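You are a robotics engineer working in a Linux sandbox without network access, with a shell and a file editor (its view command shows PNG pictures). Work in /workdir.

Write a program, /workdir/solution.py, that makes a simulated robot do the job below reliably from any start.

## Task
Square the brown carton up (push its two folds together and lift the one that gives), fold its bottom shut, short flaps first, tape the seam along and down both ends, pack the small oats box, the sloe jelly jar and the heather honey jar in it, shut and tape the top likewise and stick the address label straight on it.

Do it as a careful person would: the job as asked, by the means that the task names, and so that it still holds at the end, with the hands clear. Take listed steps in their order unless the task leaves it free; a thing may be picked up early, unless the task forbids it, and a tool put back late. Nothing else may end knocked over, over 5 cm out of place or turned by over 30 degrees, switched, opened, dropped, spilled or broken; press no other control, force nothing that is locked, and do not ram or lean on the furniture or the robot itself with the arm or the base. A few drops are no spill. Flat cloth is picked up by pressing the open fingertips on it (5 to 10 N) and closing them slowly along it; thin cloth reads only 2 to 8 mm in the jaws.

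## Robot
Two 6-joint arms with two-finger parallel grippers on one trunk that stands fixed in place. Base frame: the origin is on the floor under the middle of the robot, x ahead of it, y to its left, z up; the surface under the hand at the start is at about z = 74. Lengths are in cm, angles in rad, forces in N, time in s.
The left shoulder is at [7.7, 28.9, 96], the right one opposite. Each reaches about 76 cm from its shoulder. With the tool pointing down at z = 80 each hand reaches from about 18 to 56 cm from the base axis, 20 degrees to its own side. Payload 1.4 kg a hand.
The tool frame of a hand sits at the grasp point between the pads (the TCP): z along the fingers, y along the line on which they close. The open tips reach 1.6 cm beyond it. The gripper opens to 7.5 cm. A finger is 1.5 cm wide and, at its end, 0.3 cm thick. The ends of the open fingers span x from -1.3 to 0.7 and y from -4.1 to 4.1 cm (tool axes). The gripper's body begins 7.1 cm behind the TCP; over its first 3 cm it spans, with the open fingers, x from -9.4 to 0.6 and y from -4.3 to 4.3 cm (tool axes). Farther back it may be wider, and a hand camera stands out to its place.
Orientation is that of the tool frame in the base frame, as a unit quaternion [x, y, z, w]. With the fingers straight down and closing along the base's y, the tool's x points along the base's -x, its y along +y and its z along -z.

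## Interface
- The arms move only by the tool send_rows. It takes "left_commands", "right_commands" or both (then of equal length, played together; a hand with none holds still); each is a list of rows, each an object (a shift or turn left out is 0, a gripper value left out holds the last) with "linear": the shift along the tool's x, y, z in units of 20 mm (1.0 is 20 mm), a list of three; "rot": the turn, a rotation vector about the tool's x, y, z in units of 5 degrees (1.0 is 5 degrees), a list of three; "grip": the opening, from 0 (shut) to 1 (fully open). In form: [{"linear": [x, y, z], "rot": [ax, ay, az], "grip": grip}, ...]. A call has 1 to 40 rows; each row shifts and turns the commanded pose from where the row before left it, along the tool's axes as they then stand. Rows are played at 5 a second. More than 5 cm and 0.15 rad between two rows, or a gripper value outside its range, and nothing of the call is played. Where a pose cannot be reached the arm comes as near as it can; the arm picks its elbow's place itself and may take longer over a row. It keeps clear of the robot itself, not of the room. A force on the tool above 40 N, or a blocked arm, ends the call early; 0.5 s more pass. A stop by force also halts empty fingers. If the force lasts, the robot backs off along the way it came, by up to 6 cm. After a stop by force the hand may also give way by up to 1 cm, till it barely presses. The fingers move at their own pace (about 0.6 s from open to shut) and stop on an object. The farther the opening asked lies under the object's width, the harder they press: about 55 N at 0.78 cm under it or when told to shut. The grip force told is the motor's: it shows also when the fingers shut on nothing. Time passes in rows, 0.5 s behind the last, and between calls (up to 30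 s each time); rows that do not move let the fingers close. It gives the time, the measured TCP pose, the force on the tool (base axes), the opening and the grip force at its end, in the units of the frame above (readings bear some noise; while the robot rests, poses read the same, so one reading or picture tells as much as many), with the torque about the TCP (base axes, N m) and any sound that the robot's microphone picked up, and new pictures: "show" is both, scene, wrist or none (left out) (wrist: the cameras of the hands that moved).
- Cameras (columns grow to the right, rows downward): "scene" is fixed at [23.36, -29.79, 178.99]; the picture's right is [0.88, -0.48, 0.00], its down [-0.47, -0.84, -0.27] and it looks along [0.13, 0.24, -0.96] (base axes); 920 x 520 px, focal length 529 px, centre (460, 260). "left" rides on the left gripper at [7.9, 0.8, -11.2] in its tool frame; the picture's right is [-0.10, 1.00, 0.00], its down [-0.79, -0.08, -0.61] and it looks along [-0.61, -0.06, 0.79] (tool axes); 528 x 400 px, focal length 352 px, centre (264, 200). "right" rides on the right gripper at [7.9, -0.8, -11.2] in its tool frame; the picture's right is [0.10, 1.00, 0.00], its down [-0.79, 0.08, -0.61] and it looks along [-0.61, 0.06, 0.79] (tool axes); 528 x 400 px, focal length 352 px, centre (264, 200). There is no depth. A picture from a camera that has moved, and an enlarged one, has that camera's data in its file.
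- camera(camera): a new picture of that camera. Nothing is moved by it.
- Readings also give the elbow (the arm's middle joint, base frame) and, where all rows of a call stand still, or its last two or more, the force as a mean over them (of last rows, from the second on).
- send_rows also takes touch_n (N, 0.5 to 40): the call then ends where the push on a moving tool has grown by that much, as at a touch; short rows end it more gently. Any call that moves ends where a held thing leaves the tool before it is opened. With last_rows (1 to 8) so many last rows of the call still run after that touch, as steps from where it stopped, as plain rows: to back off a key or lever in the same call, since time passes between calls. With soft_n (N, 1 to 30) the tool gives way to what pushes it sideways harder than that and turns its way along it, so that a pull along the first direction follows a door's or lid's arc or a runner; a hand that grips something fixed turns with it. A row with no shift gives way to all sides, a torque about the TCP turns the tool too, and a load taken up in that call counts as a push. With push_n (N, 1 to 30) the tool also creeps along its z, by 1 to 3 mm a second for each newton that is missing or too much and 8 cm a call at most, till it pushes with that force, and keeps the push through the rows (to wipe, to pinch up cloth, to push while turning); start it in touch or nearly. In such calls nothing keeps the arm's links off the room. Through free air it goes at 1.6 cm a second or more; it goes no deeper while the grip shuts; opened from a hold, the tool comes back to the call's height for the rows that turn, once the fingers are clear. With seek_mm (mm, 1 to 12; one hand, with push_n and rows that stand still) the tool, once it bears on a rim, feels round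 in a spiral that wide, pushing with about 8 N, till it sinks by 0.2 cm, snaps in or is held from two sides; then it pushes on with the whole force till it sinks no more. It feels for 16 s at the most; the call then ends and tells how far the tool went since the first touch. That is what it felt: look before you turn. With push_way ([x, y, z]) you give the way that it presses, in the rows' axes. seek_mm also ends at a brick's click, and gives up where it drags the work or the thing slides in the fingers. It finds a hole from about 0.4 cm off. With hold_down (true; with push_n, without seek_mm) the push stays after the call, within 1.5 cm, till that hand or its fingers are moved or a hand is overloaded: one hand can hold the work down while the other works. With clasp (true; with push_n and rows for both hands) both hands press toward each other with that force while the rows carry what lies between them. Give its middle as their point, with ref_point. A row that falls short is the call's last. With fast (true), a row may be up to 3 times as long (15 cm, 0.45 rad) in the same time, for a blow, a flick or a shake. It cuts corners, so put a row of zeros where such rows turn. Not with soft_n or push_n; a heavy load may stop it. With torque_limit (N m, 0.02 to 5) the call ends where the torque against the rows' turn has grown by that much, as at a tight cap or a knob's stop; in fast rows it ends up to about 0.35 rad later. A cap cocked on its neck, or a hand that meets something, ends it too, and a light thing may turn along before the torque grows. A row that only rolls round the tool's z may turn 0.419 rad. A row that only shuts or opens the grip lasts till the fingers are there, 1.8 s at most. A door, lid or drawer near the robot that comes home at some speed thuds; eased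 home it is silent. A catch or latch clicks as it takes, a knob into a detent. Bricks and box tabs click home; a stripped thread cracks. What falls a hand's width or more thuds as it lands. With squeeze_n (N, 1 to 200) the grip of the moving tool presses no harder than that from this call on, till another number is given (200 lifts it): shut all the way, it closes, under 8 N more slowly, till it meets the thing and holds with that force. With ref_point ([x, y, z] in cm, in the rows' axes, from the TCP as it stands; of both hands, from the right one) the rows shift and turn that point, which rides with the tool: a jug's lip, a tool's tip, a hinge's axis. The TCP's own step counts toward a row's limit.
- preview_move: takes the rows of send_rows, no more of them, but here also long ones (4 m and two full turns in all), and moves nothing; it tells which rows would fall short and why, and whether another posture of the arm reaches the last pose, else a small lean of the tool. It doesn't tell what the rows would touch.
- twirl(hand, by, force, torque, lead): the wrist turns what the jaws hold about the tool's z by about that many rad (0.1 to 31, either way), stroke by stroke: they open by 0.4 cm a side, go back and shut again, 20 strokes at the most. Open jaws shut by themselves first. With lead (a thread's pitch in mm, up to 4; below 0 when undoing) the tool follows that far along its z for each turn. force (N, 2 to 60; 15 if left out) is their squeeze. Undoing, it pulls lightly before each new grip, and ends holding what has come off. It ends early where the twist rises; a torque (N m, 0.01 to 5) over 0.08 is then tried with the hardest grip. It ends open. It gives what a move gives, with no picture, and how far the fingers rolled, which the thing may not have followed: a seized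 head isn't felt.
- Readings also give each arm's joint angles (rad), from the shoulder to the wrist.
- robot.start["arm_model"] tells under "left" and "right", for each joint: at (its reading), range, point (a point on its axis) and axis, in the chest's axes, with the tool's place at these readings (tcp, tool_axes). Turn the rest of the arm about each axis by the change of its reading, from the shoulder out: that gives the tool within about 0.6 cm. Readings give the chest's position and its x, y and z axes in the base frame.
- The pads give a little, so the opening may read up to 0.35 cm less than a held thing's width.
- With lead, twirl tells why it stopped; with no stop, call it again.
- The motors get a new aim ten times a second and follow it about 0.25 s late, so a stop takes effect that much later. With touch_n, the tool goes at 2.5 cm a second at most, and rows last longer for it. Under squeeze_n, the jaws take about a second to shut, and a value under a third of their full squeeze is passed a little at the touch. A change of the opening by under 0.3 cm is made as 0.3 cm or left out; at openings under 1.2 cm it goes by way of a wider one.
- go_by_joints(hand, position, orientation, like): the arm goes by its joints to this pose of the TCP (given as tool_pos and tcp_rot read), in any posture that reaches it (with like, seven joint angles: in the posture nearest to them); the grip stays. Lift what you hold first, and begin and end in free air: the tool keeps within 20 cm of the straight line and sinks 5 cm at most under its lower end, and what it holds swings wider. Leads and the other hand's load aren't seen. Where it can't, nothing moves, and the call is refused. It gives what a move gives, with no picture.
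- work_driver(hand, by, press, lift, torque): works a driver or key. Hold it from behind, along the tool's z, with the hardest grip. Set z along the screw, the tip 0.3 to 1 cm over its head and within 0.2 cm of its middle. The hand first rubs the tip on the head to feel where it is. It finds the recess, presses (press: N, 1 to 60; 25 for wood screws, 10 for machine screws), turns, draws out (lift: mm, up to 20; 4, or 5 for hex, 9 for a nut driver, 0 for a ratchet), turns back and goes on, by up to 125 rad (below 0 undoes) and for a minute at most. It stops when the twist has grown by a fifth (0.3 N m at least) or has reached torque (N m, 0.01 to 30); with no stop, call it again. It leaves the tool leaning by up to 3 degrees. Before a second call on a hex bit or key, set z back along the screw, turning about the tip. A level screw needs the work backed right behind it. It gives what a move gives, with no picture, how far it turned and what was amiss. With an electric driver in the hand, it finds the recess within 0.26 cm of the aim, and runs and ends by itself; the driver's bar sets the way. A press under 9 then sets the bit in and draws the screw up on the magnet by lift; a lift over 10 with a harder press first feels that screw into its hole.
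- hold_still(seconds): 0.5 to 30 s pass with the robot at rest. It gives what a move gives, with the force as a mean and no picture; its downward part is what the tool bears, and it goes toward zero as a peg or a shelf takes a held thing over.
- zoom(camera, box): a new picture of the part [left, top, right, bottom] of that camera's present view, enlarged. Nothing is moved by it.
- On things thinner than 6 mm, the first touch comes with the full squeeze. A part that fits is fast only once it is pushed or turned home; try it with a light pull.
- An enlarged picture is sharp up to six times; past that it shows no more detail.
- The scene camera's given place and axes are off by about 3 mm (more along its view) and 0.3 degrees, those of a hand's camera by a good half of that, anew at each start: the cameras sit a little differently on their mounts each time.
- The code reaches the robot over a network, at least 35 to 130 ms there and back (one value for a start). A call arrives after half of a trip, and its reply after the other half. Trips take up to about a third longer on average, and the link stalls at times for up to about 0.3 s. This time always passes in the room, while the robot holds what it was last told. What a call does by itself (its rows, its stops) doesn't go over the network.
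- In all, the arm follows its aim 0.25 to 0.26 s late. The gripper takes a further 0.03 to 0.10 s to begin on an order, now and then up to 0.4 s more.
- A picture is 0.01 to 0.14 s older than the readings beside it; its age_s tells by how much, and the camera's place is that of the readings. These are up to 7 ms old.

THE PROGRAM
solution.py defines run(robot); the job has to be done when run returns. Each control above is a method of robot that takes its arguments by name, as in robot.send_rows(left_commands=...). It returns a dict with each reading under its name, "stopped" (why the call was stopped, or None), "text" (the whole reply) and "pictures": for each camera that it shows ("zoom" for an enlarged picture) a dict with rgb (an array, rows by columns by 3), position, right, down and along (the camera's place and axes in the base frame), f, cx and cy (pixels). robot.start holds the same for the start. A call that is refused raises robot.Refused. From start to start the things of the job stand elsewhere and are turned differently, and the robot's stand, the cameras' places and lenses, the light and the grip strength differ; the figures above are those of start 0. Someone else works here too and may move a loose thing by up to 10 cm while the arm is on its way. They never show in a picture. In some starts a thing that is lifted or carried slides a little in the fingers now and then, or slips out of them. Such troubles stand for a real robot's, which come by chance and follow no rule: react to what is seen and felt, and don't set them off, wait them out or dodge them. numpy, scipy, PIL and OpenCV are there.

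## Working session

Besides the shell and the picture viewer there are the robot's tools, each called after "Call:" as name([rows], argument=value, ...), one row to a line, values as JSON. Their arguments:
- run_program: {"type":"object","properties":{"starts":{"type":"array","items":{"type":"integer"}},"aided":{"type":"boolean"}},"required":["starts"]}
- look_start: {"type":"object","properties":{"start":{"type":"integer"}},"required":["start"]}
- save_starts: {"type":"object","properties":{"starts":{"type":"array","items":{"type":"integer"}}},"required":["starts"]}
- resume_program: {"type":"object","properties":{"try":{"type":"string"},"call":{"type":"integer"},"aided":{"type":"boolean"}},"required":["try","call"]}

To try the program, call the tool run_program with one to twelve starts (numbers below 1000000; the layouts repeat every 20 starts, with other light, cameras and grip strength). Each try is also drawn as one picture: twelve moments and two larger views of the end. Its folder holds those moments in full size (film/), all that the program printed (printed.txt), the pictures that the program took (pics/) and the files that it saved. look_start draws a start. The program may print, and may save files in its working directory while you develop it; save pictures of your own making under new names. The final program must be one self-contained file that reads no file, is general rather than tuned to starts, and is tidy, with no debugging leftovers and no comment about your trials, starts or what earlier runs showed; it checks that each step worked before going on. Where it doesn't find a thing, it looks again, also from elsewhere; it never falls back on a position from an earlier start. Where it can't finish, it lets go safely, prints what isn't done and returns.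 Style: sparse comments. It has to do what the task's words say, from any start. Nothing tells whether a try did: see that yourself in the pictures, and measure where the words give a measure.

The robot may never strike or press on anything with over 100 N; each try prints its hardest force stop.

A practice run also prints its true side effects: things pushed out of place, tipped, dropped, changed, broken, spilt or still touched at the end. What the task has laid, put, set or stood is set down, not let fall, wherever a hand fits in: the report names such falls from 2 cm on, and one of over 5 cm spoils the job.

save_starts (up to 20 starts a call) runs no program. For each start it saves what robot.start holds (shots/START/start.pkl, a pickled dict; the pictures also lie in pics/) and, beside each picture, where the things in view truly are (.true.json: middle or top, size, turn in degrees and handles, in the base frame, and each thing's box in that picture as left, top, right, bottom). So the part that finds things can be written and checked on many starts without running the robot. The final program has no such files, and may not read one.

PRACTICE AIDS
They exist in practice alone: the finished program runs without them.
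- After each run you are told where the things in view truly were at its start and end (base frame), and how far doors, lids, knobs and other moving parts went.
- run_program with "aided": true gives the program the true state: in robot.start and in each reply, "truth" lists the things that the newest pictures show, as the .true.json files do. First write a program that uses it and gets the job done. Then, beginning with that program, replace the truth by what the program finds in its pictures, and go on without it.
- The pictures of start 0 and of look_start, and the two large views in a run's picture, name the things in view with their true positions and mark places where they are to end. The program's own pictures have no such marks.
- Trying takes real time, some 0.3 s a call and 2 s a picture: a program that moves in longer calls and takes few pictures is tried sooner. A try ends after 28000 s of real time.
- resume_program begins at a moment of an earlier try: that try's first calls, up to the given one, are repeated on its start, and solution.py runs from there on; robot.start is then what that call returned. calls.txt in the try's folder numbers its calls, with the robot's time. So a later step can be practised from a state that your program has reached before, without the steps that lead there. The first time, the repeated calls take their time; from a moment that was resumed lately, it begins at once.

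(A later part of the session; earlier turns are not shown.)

```bash
cd /workdir/dev; cat s_tape.py dbg.py e28.py e27.py e21.py b.sh
```

```text
# ---------------------------------------------------------------- taping

ROLLER, WHEEL, WEIGHT = vec(22.9, -3.35, 0), 1.25, vec(11, 1, 0)
GRIP = pose((4.5, 0, -0.9), axes(vec(math.sin(rad(18)), 0, -math.cos(rad(18))), x=X))
GUN = vec((-4.5, 0, 0, 1.7), (-1.5, 0, 0, 1.7), (12.4, 2.6, 0, 3.0), *[(12.4 + 3.3 * math.cos(a), 2.6 + 3.3 * math.sin(a), w, 2.1) for a in np.radians(np.arange(0, 360, 45)) for w in (-1.2, 1.2)],
          *[(u, v, w, 1.3) for u, v in ((22.9, -3.35), (20.5, -1.5), (18, -2.5)) for w in (-1.7, 1.7)])


def gun_at(p, way, slope):
    """The gun with its roller at p; its handle leans by `slope` the way that it goes."""
    u, v = -Z * math.cos(rad(slope)) - way * math.sin(rad(slope)), Z * math.sin(rad(slope)) - way * math.cos(rad(slope))
    return tip(p, np.column_stack([u, v, np.cross(u, v)]), ROLLER)


class Taper(Folder):
    def wielding(self, gun, force=0 * Z):
        roller = apply(inv(self.grip), ROLLER)
        return self.bearing("right", ease("right", gun @ self.grip, roller), (force, roller))

    def take_gun(self):
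        T = self.gun @ GRIP
        self.travel(right=backed(T, 0, 7), grips={"right": 6})
        self.go("right", backed(T, 0, 1), speed=8)
        self.settle("right", T)
        self.jaws("right", 0, squeeze_n=200)
        self.grip, self.home = GRIP, self.at("right")
        self.load["right"] = np.column_stack([apply(inv(GRIP), GUN[:, :3]), GUN[:, 3]])
        self.weight["right"] = [(5 * Z, apply(inv(GRIP), WEIGHT))]
        self.cradle = self.things.pop("gun")
        self.go("right", [self.wielding(self.gun), self.wielding(backed(self.gun, 0, 10))], speed=8)

    def roller(self):
        return apply(self.at("right") @ inv(self.grip), ROLLER)

    def put_gun(self):
        self.grip = GRIP
        gun = self.home @ inv(GRIP)
        self.travel(right=backed(self.home, 0, 9))
        self.go("right", [self.wielding(backed(gun, 0, 2.5)), self.wielding(gun)], speed=5)
        self.go("right", self.home, speed=3)
        self.settle("right", self.home, tries=1)
        self.jaws("right", 6)
        self.load["right"], self.weight["right"], self.things["gun"] = (), (), self.cradle
        self.go("right", ease("right", backed(self.aim["right"], 0, 7)), speed=10)

    def roll(self, *steps):
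        """Takes the roller through (along, up, slope, force along, force up) steps."""
        c = self.carton
        self.go("right", [self.wielding(gun_at(c.o + a * c.a + u * c.u, -c.a, slope), fa * c.a + fu * c.u) for a, u, slope, fa, fu in steps], speed=4)

    def stroke(self):
        """Tapes up the right end and along the seam, while the left hand holds the carton till the tape does."""
        c, top, end = self.carton, HINGE["front"] + BOARD + WHEEL, LONG + BOARD + WHEEL
        low = top - WHEEL - 5.8
        self.travel(right=gun_at(c.o + (end + 6) * c.a + low * c.u, -c.a, -8) @ self.grip); self.sight_gun('start')
        self.roll((end + 2, low, -8, 0, 0)); self.sight_gun('near')
        self.roll((end, low, -8, -5, 0), (end, top - 1.5, -8, -5, 0.5)); self.sight_gun('up', False)
        self.roll((end, top + 0.35, -8, -1.5, 0.5), (end - 1.3, top + 0.35, -6, -1, -0.5), (10, top, -3, -1, -5), (4, top, 5, -1, -6)); self.sight_gun('top')
        self.go("left", [pushing("left", self.held, -5 * Z), backed(self.held, 0, 3)], speed=8)
        self.travel(left=ASIDE["left"])
        self.roll((-6.5, top, 5, -0.3, -6)); self.sight_gun('end')
        for slope in (-20, -35, -45, -53, -60):
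            self.roll((-6.5, top, slope, 0, -5)); self.sight_gun('cut')
            if "snap" in self.last["text"]:
                break
        self.roll((-6.5, top, slope, 0, 0), (-6.5, top + 5, -35, 0, 0)); self.sight_gun('off')


# ---------------------------------------------------------------- turning the carton

def spinning_hands(carton, spot, by, blocks):
    """Two fingertips that turn the carton from opposite walls as they take it to the spot."""
    states = [carton.but(pose(carton.o + s * (vec(*spot[:2], carton.o[2]) - carton.o), turn(Z, s * by) @ carton.T[:3, :3])) for s in np.linspace(0, 1, 7)]
    plans = []
    for walls in itertools.permutations(HINGE, 2):
        if ACROSS[walls[0]] != walls[1]:
            continue
        rooms, ways = [], {}
        for hand, name in zip(SIDE, walls):
            variants = []
            for roll, tilt, lean in itertools.product((1, -1), (0.2, 0.45, 0.7), (0, 0.45, -0.45)):
                way = []
                for c in states:
                    middle, _, inward, half = c.wall(name)
                    along = np.cross(inward, Z)
                    p = middle + math.copysign(half - 2, by) * along + 2.8 * Z - BOARD * inward
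                    way.append((touching(p, axes(tilt * inward + lean * along - Z, x=roll * along), inward), inward))
                cramped = max(0, 1.2 - margin(hand, way[0][0], worked=carton.blocks()))
                variants.append((tilt + abs(lean) + cramped, [T for T, _ in way[::2]], way))
            room, (cost, _, ways[hand]) = pick(hand, variants, blocks)
            rooms.append(room - cost)
        rooms += [apart(balls("left", A), balls("right", B)) - 3.5 for (A, _), (B, _) in zip(*ways.values())]
        plans.append((min(rooms), ways, states[-1]))
    return max(plans, key=lambda plan: plan[0])


def tumbled(carton, spot, s):
    """The carton part of the way through a quarter turn that takes its top away from the robot."""
    c = carton.but(pose(carton.o + s * (vec(*spot[:2], carton.o[2]) - carton.o), turn(carton.a, -s * math.pi / 2) @ carton.T[:3, :3]))
    return c.but(pose((TABLE + BOARD / 2 - c.cloud()[:, 2].min()) * Z) @ c.T)


def clasping_hands(carton, spot, blocks):
    """Fingertips on the end walls, at places from which the carton hangs a quarter turn on."""
    parts = np.linspace(0, 1, 7)
    states, rooms, ways = [tumbled(carton, spot, s) for s in parts], [], {}
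    pivot = vec(0, -5.2, -2.0)
    for hand in SIDE:
        inward, variants = SIDE[hand] * carton.a, []
        for slope, middle, roll in itertools.product((25, 35, 45), range(-30, 16, 15), (0, 45, 135, 180, -45, -135)):
            way = []
            for c, s in zip(states, parts):
                down = turn(carton.a, rad(middle - 50 * (s - 0.5))) @ -Z
                R = axes(math.cos(rad(slope)) * inward + math.sin(rad(slope)) * down, x=np.cross(inward, down)) @ turn(Z, rad(roll))
                way.append(touching(apply(c.T, pivot) - (LONG + BOARD) * inward, R, inward))
            cramped = max(0, 1.6 - min(margin(hand, way[k], worked=states[k].blocks()) for k in (0, 6)))
            variants.append((slope / 60 + abs(middle) / 100 + abs(math.sin(rad(roll))) + cramped, way[::2], way))
        room, (cost, _, ways[hand]) = pick(hand, variants, blocks)
        rooms.append(room - cost)
    return min(rooms), ways, states[-1]


class Turner(Taper):
    def tumble(self, spot):
        room, ways, after = clasping_hands(self.carton, spot, self.around()); print('   tumble', room, *[self.carton.T[:3,:3].T@w[0][:3,k] for w in ways.values() for k in (2,0)])
        inward = {h: SIDE[h] * self.carton.a for h in SIDE}
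        off = lambda h, T, up=0: ease(h, pose(up * Z - 2.5 * inward[h]) @ T)
        hold = lambda h, T, up, lift=0.7: pushing(h, ease(h, backed(T, 0, up)), 11 * inward[h] + lift * Z)
        self.travel(**{h: off(h, way[0], 2) for h, way in ways.items()}, grips={"left": 0, "right": 0})
        self.move(**{h: [off(h, way[0]), way[0], hold(h, way[0], 0, 0)] for h, way in ways.items()}, speed=7); show(self,'clasp'); self.look()
        self.move(**{h: [hold(h, T, 1.0) for T in way] for h, way in ways.items()}, speed=8, spin=0.4); show(self,'turned'); self.look(after)
        self.move(**{h: [hold(h, way[-1], -1.2, 0), backed(way[-1], 0, -0.5), off(h, way[-1]), off(h, way[-1], 3)] for h, way in ways.items()}, speed=7)
        self.look(after)

    def spin(self, spot, by):
        room, ways, after = spinning_hands(self.carton, spot, by, self.around()); print('   spin', room)
        self.travel(**{h: ease(h, pose(4 * Z - 2 * way[0][1]) @ way[0][0]) for h, way in ways.items()}, grips={"left": 0, "right": 0})
        self.move(**{h: [pose(-2 * way[0][1]) @ way[0][0]] + [pushing(h, T, 0.8 * inward) for T, inward in way] for h, way in ways.items()}, speed=8)
        self.move(**{h: [ease(h, pose(up * Z - 2.5 * way[-1][1]) @ way[-1][0]) for up in (0, 5)] for h, way in ways.items()}, speed=10)
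        self.look(after)


import pickle, os
np.set_printoptions(precision=2, suppress=True, linewidth=160, legacy='1.25')
QUIET = False
def show(rig, tag, hands=('left','right')):
    if QUIET: return
    s = f"[{rig.last['time']:.1f}] {tag}"
    for h in hands:
        T, C = rig.at(h), rig.aim[h]
        s += f" | {h[0]} {np.round(T[:3,3],1)} e{np.round(T[:3,3]-C[:3,3],1)} r{deg(gap(T,C)[1]):.1f} F{np.round(rig.force(h)).astype(int)} w{rig.width(h):.2f}"
    if rig.last['stopped']: s += ' STOP ' + rig.last['stopped'][:110]
    t = rig.last['text']
    for line in t.split('\n'):
        if not (line.startswith(('time','left_','right_','chest','left joints','right joints','stopped'))): s += ' // ' + line[:200]
    print(s)
_scene = {}
def snap(rig, c, span=50):
    if 'p' not in _scene:
        _scene['p'] = rig.robot.start.get('pictures',{}).get('scene') or rig.picture('scene')
    p = _scene['p']
    u, v = project(p, c); k = p['f'] / ((np.asarray(c)-p['position'])@p['along']) * span / 2
    kx = k*920/520
    u = np.clip(u, min(kx,460), 920-min(kx,460)); v = np.clip(v, min(k,260), 520-min(k,260))
    return rig.picture('scene', [max(0,u-kx), max(0,v-k), min(920,u+kx), min(520,v+k)])
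def truth(rig, name, fresh=None):
    src = fresh if fresh is not None else rig.last
    for t in src.get('truth') or []:
        if t['name'] == name: return t
def carton_state(rig, tag=''):
    if QUIET: return
    T = rig.robot.zoom(camera='scene', box=[0,0,920,520]).get('truth') if False else rig._truth
    s = tag
    for t in T:
        n = t['name']
        if n == 'brown carton': s += f" front{t['centre']} yaw{t['yaw']} tilt{t['tilt']}"
        elif n.startswith('brown carton') and 'now' in t: s += ' ' + ''.join(w[0] if w not in('bottom','top','back') else {'bottom':'B','top':'T','back':'k'}[w] for w in n.split()[2:]) + f"={t['now']:.1f}"
        elif n == 'red tape gun': s += f" gun{t['centre']} yaw{t['yaw']} tilt{t['tilt']}"
    print('   truth:', s)
LOG = []
def _pic(self, camera, box=None):
    r = self.robot.camera(camera=camera) if box is None else self.robot.zoom(camera=camera, box=[int(round(b)) for b in box])
    self._truth = r.get('truth') or []
    LOG.append({'cam':camera,'truth':self._truth,'left':self.at('left'),'right':self.at('right'),'aim':dict(self.aim),'last':{k:v for k,v in self.last.items() if k!='pictures'}})
    if not QUIET: pickle.dump(LOG, open('log.pkl','wb'))
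    return r['pictures'][camera if box is None else 'zoom']
Rig.picture = _pic
def view_pose(hand, target, dirs, dists=(24,28,20,32), row=90):
    """best reachable tool pose whose camera sees target at the given row, looking along one of dirs"""
    p, Rm = mount(hand)
    best = None
    for d in dirs:
        d = unit(d)
        for dist in dists:
            for roll in np.arange(0, 360, 15):
                x0 = np.cross(d, Z) if abs(d[2]) < 0.99 else Y
                Rc = axes(d, x=turn(d, rad(roll)) @ x0) @ turn(X, -math.atan((200-row)/352))
                R = Rc @ Rm.T
                T = pose(np.asarray(target) - d*dist - R @ p, R)
                q, room = solve(hand, T)
                low = min(apply(T, vec(a,b,c))[2] for a,b,c in [(0,4,2),(0,-4,2),(-9.4,4.5,-7),(-9.4,-4.5,-7),(9,0,-11)])
                sc = min(room,0.3) - 0.02*abs(q[5]) - 0.002*abs(dist-dists[0]) - max(0, 78-low)
                if best is None or sc > best[0]: best = (sc, T)
    if best[0] < -0.04: print('  ! view pose poor', best[0])
    return best[1]
def best_roll(hand, p, z, y):
    c = [tip(p, axes(z, y=s*np.asarray(y))) for s in (1, -1)]
    return max(c, key=lambda T: min(solve(hand, T)[1], 0.3) - 0.01*abs(solve(hand, T)[0][5]))[:3,:3]

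def choose(hand, points, z, y=None, x=None, cone=25, at=TIP):
    """orientation near the wanted one that keeps room at all points"""
    best = None
    for R0 in ([axes(z, y=s*np.asarray(y)) for s in (1,-1)] if y is not None else [axes(z, x=x)]):
        for a in np.linspace(-cone, cone, 7):
            for b in np.linspace(-cone, cone, 7):
                for c in (-cone, 0, cone):
                    rv = np.radians([a,b,c]); R = R0 @ Rotation.from_rotvec(rv).as_matrix()
                    sc = min(0.2, min(solve(hand, tip(p, R, at))[1] for p in points))*5 - np.linalg.norm(rv)
                    if best is None or sc > best[0]: best = (sc, R)
    return best[1]

KP = vec(80,80,80,10,10,10)
def jac(hand, T, at):
    q = solve(hand, T)[0]; p = apply(chain(hand,q)[0], at)
    return q, np.column_stack([(apply(chain(hand, q+1e-4*d)[0], at)-p)/1e-4 for d in np.eye(6)])
def loaded(hand, T, F, at=TIP):
    """aim that puts the tool at T while it pushes with F"""
    q, J = jac(hand, T, at)
    return chain(hand, q + J.T@np.asarray(F,float)/100/KP)[0]
def flat_frame(robot):
    t = [t for t in robot.start['truth'] if t['name']=='brown carton back wall'][0]
    yaw = [t for t in robot.start['truth'] if t['name']=='brown carton inside'][0]['yaw']
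    e = vec(math.cos(rad(yaw)), math.sin(rad(yaw)), 0); n = np.cross(Z, e)
    return vec(*t['centre'][:2], 74) - 15*e, e, n
def peek(rig, tag=''):
    rig.picture('scene'); carton_state(rig, tag)

RESUME = None
class Counting:
    def __init__(s, robot, n=0):
        s.r, s.n, s.start, s.Refused = robot, n, robot.start, robot.Refused
    def __getattr__(s, name):
        f = getattr(s.r, name)
        def g(**k):
            out = f(**k); s.n += 1
            return out
        return g
def begin(robot):
    rig = Job(Counting(robot, RESUME['n'] if RESUME else 0))
    if RESUME:
        rig.aim = RESUME['aim']; rig.last = RESUME['last']; _scene.update(RESUME['scene']); rig.__dict__.update(thaw(RESUME.get('mem',{})))
    return rig, (RESUME['state'] if RESUME else None)
def ck(rig, name, state=None):
    if QUIET: return
    sc = {'p': {k:v for k,v in _scene['p'].items() if k!='rgb'}} if 'p' in _scene else {}
    pickle.dump({'n':rig.robot.n,'aim':rig.aim,'last':{k:v for k,v in rig.last.items() if k!='pictures'},'state':state,'scene':sc,'name':name,'mem':freeze({k:v for k,v in rig.__dict__.items() if k not in ('robot','last','aim','_truth')})}, open(f'ck_{name}.pkl','wb'))
    print(f'-- ck {name} call {rig.robot.n}')
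def thing(rig, name):
    for t in (getattr(rig,'_truth',None) or []) + (rig.robot.start.get('truth') or []):
        if t['name'] == name: return t
def others(rig, skip=('brown carton','small oats','sloe','heather','label feeder')):
    if QUIET: return
    for t in rig._truth:
        if not t['name'].startswith(skip): print('     ', {k:v for k,v in t.items() if k not in ('box',)})
def gun_true(g, guess):
    def res(x):
        R=Rotation.from_rotvec(x).as_matrix()@guess[:3,:3]
        h=np.array(g['handles'][0]); c=np.array(g['centre'])
        half=np.abs(R[2])@vec(30.7,12.5,5.8)/2
        return np.r_[(R@vec(9.4,1.65,0)-(c-h))/0.1, wrap(math.atan2(R[1,0],R[0,0])-rad(g['yaw']))*57/0.4*math.hypot(R[0,0],R[1,0]), (deg(math.acos(np.clip(R[2,2],-1,1)))-g['tilt'])/0.4, (2*half-(g['foot_top_z'][1]-g['foot_top_z'][0]))/0.1]
    s=least_squares(res,np.zeros(3)+1e-3)
    return pose(g['handles'][0],Rotation.from_rotvec(s.x).as_matrix()@guess[:3,:3])
def burdened(hand, T, loads):
    """aim that puts the tool at T under outside forces [(point in tool axes, force)]"""
    q = solve(hand, T)[0]; tau = np.zeros(6)
    for at, F in loads:
        tau += jac(hand, T, at)[1].T @ np.asarray(F,float)/100
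    return chain(hand, q - tau/KP)[0]

def carton_true(rig):
    """frame (a: left to right, b: front to back, c) and wall angle from the truth of the newest picture"""
    T = {t['name'][13:]:t for t in rig._truth if t['name'].startswith('brown carton')}
    th = [t['now'] if k != 'back wall' else 180-t['now'] for k,t in T.items() if k.endswith('wall')]
    def parts(x):
        a, b, c = Rotation.from_rotvec(x[3:6]).as_matrix().T; c = -c
        s = a*math.cos(x[6]) + b*math.sin(x[6]); m = a*math.sin(x[6]) - b*math.cos(x[6])
        W = {'front':(-7.5*s,-b,5.08),'back':(7.5*s,b,5.08),'left':(-11*a,-m,4.62),'right':(11*a,m,4.62)}
        out = []
        for k,t in T.items():
            w = k.split()
            if k == '': out.append(x[:3]+W['front'][0]+0.175*W['front'][1]-t['centre'])
            elif k.endswith('wall'): out.append(x[:3]+W[w[0]][0]+0.175*W[w[0]][1]-t['centre'])
            elif k.endswith('flap'):
                up = c if w[1]=='top' else -c; o,nrm,h = W[w[0]]; f = rad(t['now'])
                out.append(x[:3]+o+h*up+3.8*(up*math.cos(f)-nrm*math.sin(f))+0.175*(nrm*math.cos(f)+up*math.sin(f))-t['centre'])
        return np.r_[np.concatenate(out), [10*(x[6]-rad(v)) for v in th]]
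    best = min((least_squares(parts, np.r_[40,-20,82,r,1.3]) for r in Rotation.random(6,random_state=1).as_rotvec()), key=lambda s:s.cost)
    a, b, c = Rotation.from_rotvec(best.x[3:6]).as_matrix().T
    flaps = {k.split()[0][0].replace('b','k')+k.split()[1][0].upper():t['now'] for k,t in T.items() if k.endswith('flap')}
    print(f"   o{np.round(best.x[:3],1)} yaw{deg(math.atan2(a[1],a[0])):.0f} {np.round(-c,2) if abs(c[2])<0.999 else ''} th{deg(best.x[6]):.1f}", ' '.join(f'{k}={v:.0f}' for k,v in sorted(flaps.items(), key=lambda kv:kv[0][::-1]) if abs(v)>3.5))
    return best.x[:3], a, b, -c, best.x[6], flaps
def spy(rig, fake=None):
    rig.picture('scene')
    return fake if QUIET else carton_true(rig)

_play = Rig.play
def _play2(self, paths, grips=None, **o):
    stop = _play(self, paths, grips, **o)
    if not QUIET and 'heard' in self.last['text']: print('   ~', self.last['time'], [l for l in self.last['text'].split('\n') if 'heard' in l])
    if stop and not QUIET:
        extra = [l[:220] for l in self.last['text'].split('\n') if not l.startswith(('time','left','right','chest'))]
        print('   ! stop at', self.last['time'], str(stop)[:200], extra if not self.last['stopped'] else '')
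    return stop
Rig.play = _play2

def freeze(x):
    if isinstance(x, Carton): return ('CARTON', x.T, x.angle, x.flaps, x.lower)
    if isinstance(x, dict): return {k:freeze(v) for k,v in x.items() if k!='rgb'}
    return x
def thaw(x):
    if isinstance(x, tuple) and len(x)==5 and isinstance(x[0],str) and x[0]=='CARTON': return Carton(*x[1:])
    if isinstance(x, dict): return {k:thaw(v) for k,v in x.items()}
    return x
def true_things(rig):
    for t in (rig.robot.start.get('truth') or []) + (getattr(rig,'_truth',None) or []):
        n = t['name']
        if n in ('small oats box','label feeder') or n.endswith('jar'):
            k = {'small oats box':'oats','label feeder':'feeder'}.get(n, n.split()[0].replace('heather','honey'))
            rig.things.pop(n,None); rig.__dict__.setdefault('goods',{})[k] = pose(t['centre'], turn(Z,rad(t['yaw'])))
            if k not in getattr(rig,'packed',()): rig.things[k] = [block(pose(t['centre'], turn(Z,rad(t['yaw']))), t['size'], 2.4 if n.endswith('jar') else 0)]
        elif n == 'address label': rig.things[n] = [block(pose(t['centre'], turn(Z,rad(t['yaw']))), t['size'])]
        elif n == 'carton leaflet':
            rig.things[n] = [block(pose(t['centre'], turn(Z,rad(t['yaw'])))@pose((0,-3.8,0),turn(X,rad(-20))), (42,2,28.2))]
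        elif n == 'red tape gun' and t['tilt'] < 3 and t['centre'][2] < 77.5:
            G = pose(t['handles'][0], turn(Z,rad(t['yaw']))); rig.gun = G
            rig.things['gun'] = [block(G,(12,3.2,2.4)), block(G@pose((12.4,2.6,0)),(10.7,10.7,5.8),2.5), block(G@pose((20,-2,0)),(9,6,5.8))]
def true_carton(rig, guess, end='B'):
    rig.picture('scene')
    if QUIET: return guess
    o,a,b,c,th,fl = carton_true(rig); true_things(rig)
    cands=[]
    for end,other,u in (('B','T',-c),('T','B',c)):
        for sa in (1,-1):
            bb=np.cross(u,sa*a); sb=np.sign(bb@b)
            names=dict(zip('lr',('left','right')[::sa])); names.update(zip('fk',('front','back')[::int(sb)]))
            T=pose(o,np.column_stack([sa*a,bb,u]))
            cands.append(Carton(T, th if sa*sb>0 else math.pi-th, {n:rad(fl.get(k+end,deg(guess.flaps[n]))) for k,n in names.items()}, {n:rad(fl.get(k+other,deg(guess.lower[n]))) for k,n in names.items()}))
    return min(cands,key=lambda k:gap(k.T,guess.T)[1])

def why(hand, T, blocks=(), opening=0.0, load=(), worked=(), other=None):
    q, room = solve(hand, T); joints = chain(hand, q)[1]; cloud = balls(hand, T, opening, load, joints)
    upper = np.column_stack([np.linspace(joints[0], joints[1], 8), [4.1] * 8])
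    d = {'j%d'%np.argmin(np.minimum(q-LOW,HIGH-q)) if room>=np.minimum(q-LOW,HIGH-q).min()-1e-9 else 'reach':30*room, 'stand':clearance(cloud[:-7],[STAND]), 'self':apart(cloud[:-12],cloud[-7:]), 'worked':1+clearance(cloud[TIPS:],worked), 'other':99 if other is None else apart(cloud,other)-1.5,
         'table':1.0 + (cloud[TIPS:, 2] - cloud[TIPS:, 3]).min() - TABLE}
    for i,b in enumerate(blocks): d['b%d'%(i-len(blocks))] = clearance(cloud,[b])
    k = min(d,key=d.get); return f'{k}:{d[k]:.1f}'

class Job(Packer):
    def look(self, guess=None):
        self.carton = true_carton(self, guess or self.carton)
        return self.carton
    def sight_gun(self, tag='', fix=True):
        import io,contextlib
        if QUIET: return
        with contextlib.redirect_stdout(io.StringIO()): c = self.look()
        g = thing(self,'red tape gun'); T = gun_true(g, self.at('right')@inv(self.grip))
        M = c.T[:3,:3].T; r = M@(apply(T,ROLLER)-c.o); m = M@(apply(self.at('right')@inv(GRIP),ROLLER)-c.o)
        print('  ', tag, 'o',np.round(c.o[:2],1),round(deg(azimuth(c.a))),'roller', np.round(r,1), 'nominal-true', np.round(m-r,1), 'psi %.0f' % deg(math.atan2(T[:3,0]@c.a, -T[2,0])), 'w', np.round(M@T[:3,2],2))
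        if fix: self.grip = inv(T)@self.at('right')

def goods_in(rig):
    c=rig.carton
    for t in rig._truth:
        if t['name'].endswith(('jar','oats box')): print('     ', t['name'], np.round(apply(inv(c.T),t['centre']),2), 'yaw', round(t['yaw']-deg(azimuth(c.a))), 'tilt', t.get('tilt'))
def run(robot):
    rig, st = begin(robot); c=rig.look(); top=HINGE['front']+BOARD+WHEEL
    rig.take_gun()
    c=rig.carton
    def side(tag):
        rig.sight_gun(tag); snap(rig,c.o+5*Z-8*c.a,26)
    roll=rig.roll
    rig.travel(right=gun_at(c.o+9*c.a+(top+4)*Z,-c.a,5)@rig.grip); rig.sight_gun('above')
    roll((9,top+1,5,0,0),(9,top,5,0,-6),(3,top,5,0,-6)); rig.sight_gun('rolled')
    rig.go("left", [pushing("left", rig.held, -5 * Z), backed(rig.held, 0, 3)], speed=8)
    rig.travel(left=ASIDE["left"]); side('free')
    roll((-8,top,5,0,-6)); side('rolled')
    roll((-10,top,5,0,-3),(-12,top+0.2,5,0,0)); side('edge')
    for a in (-14,-16,-18):
        roll((a,top+0.2,5,0,0)); side('beyond')
    for u in (-1.5,-3,-4.5):
        roll((-18,top+u,5,0,0)); side('down')
    roll((-19,top+5,5,0,0)); side('off')
    rig.put_gun(); snap(rig,c.o+5*Z-8*c.a,26)
def run(robot):
    rig, st = begin(robot); at = RESUME['name']
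    rig.packed=list(GOODS); [rig.things.pop(n,None) for n in GOODS]
    if at=='honey':
        rig.pinch('left','front',-6); rig.spread(); rig.let_go('left'); rig.look()
        rig.rake({'left':165,'right':112}); rig.look(rig.carton.but(left=1.6,right=1.1)); ck(rig,'short'); at='short'
        if rig.carton.flaps['left']<1.2 or rig.carton.flaps['right']<0.6: return
    if at=='short':
        rig.fold_long(); rig.look(rig.carton.but(front=0.8,back=0.8)); ck(rig,'long'); at='long'
        if min(rig.carton.flaps['front'],rig.carton.flaps['back'])<0.6: return
    if at == 'long':
        rig.lift_off('left'); rig.hold_shut(-7); rig.look(); rig.lift_off('right'); rig.look(); ck(rig,'held'); at='held'
    if at=='held':
        rig.take_gun(); rig.stroke(); ck(rig,'cut'); rig.put_gun(); rig.look(); others(rig); ck(rig,'put'); at='put'; snap(rig,rig.carton.o,40)
def run(robot):
    rig, st = begin(robot); at = RESUME['name'] if RESUME else 'start'
    if at == 'start':
        c,e,n=flat_frame(robot); rig.edge=20; true_things(rig); rig.carton=lying(c,azimuth(e),rad(2))
        rig.travel(**ASIDE,grips={'left':0,'right':0}); rig.look()
        for _ in range(2):
            spot,room = rig.flat_spot(rig.carton, rig.around()); print('spot',room)
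            if spot is rig.carton: break
            rig.drag(spot); rig.look(spot)
        c=rig.carton; A,C,e,n=folds(c)
        rig.push_open(); rig.look(lying(A+11*e,azimuth(e),rad(42))); ck(rig,'lying'); at='lying'
        if rig.carton.angle<0.4: return
    if at == 'lying':
        goal = standing((40,-16),rad(-80),12.6,rad(45))
        rig.stand_up(goal); rig.let_go('right',5); rig.look(goal); ck(rig,'stand'); at = 'stand'
    if at == 'stand':
        rig.shear(standing((38,-12),rad(-75),12.6)); ck(rig,'square'); at = 'square'
    if at == 'square':
        rig.let_go('right'); rig.look()
        rig.fold_short('right'); rig.look(rig.carton.but(right=1.5))
        if rig.carton.flaps['right']<1.2: return
        rig.let_go('left'); rig.travel(left=ease('left',pose(-7*rig.carton.a)@rig.aim['left'])); rig.pinch('right','front',8); rig.look()
        rig.fold_short('left'); rig.look(rig.carton.but(left=1.5)); ck(rig,'short'); at = 'short'
        if rig.carton.flaps['left']<1.2: return
    if at == 'short':
        rig.let_go('right'); rig.travel(left=ease('left',pose(-6*rig.carton.a-8*rig.carton.b)@rig.aim['left'])); rig.look(); rig.fold_long(); rig.look(rig.carton.but(front=0.8,back=0.8)); ck(rig,'long'); at='long'
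        if min(rig.carton.flaps['front'],rig.carton.flaps['back'])<0.6: return
    if at == 'long':
        rig.lift_off('left'); rig.hold_shut(-7); rig.look(); rig.lift_off('right'); rig.look(); ck(rig,'held'); at='held'
    if at=='held':
        rig.take_gun(); rig.stroke(); ck(rig,'cut'); rig.put_gun(); rig.look(); others(rig); ck(rig,'put'); at='put'
    if at=='put':
        for k in range(3):
            rig.spin((38,-13), ((rad(105)-azimuth(rig.carton.a))%(2*math.pi))/(3-k))
        rig.look(rig.carton.but(rig.carton.T@pose(R=turn(Z,math.pi)))); ck(rig,'spun'); at='spun'
    if at=='spun':
        rig.hold_shut(-7); rig.take_gun(); rig.stroke(); rig.put_gun(); rig.look(); others(rig); ck(rig,'taped'); snap(rig,rig.carton.o,40)
cd /workdir/dev; [ -n "$2" ] && python3 res.py $2 $3; ./build.sh kin.py rig.py body.py job.py s_open.py s_flaps.py s_tape.py $(ls s_pack.py 2>/dev/null) dbg.py $([ -n "$2" ] && echo resume.py) $1
```

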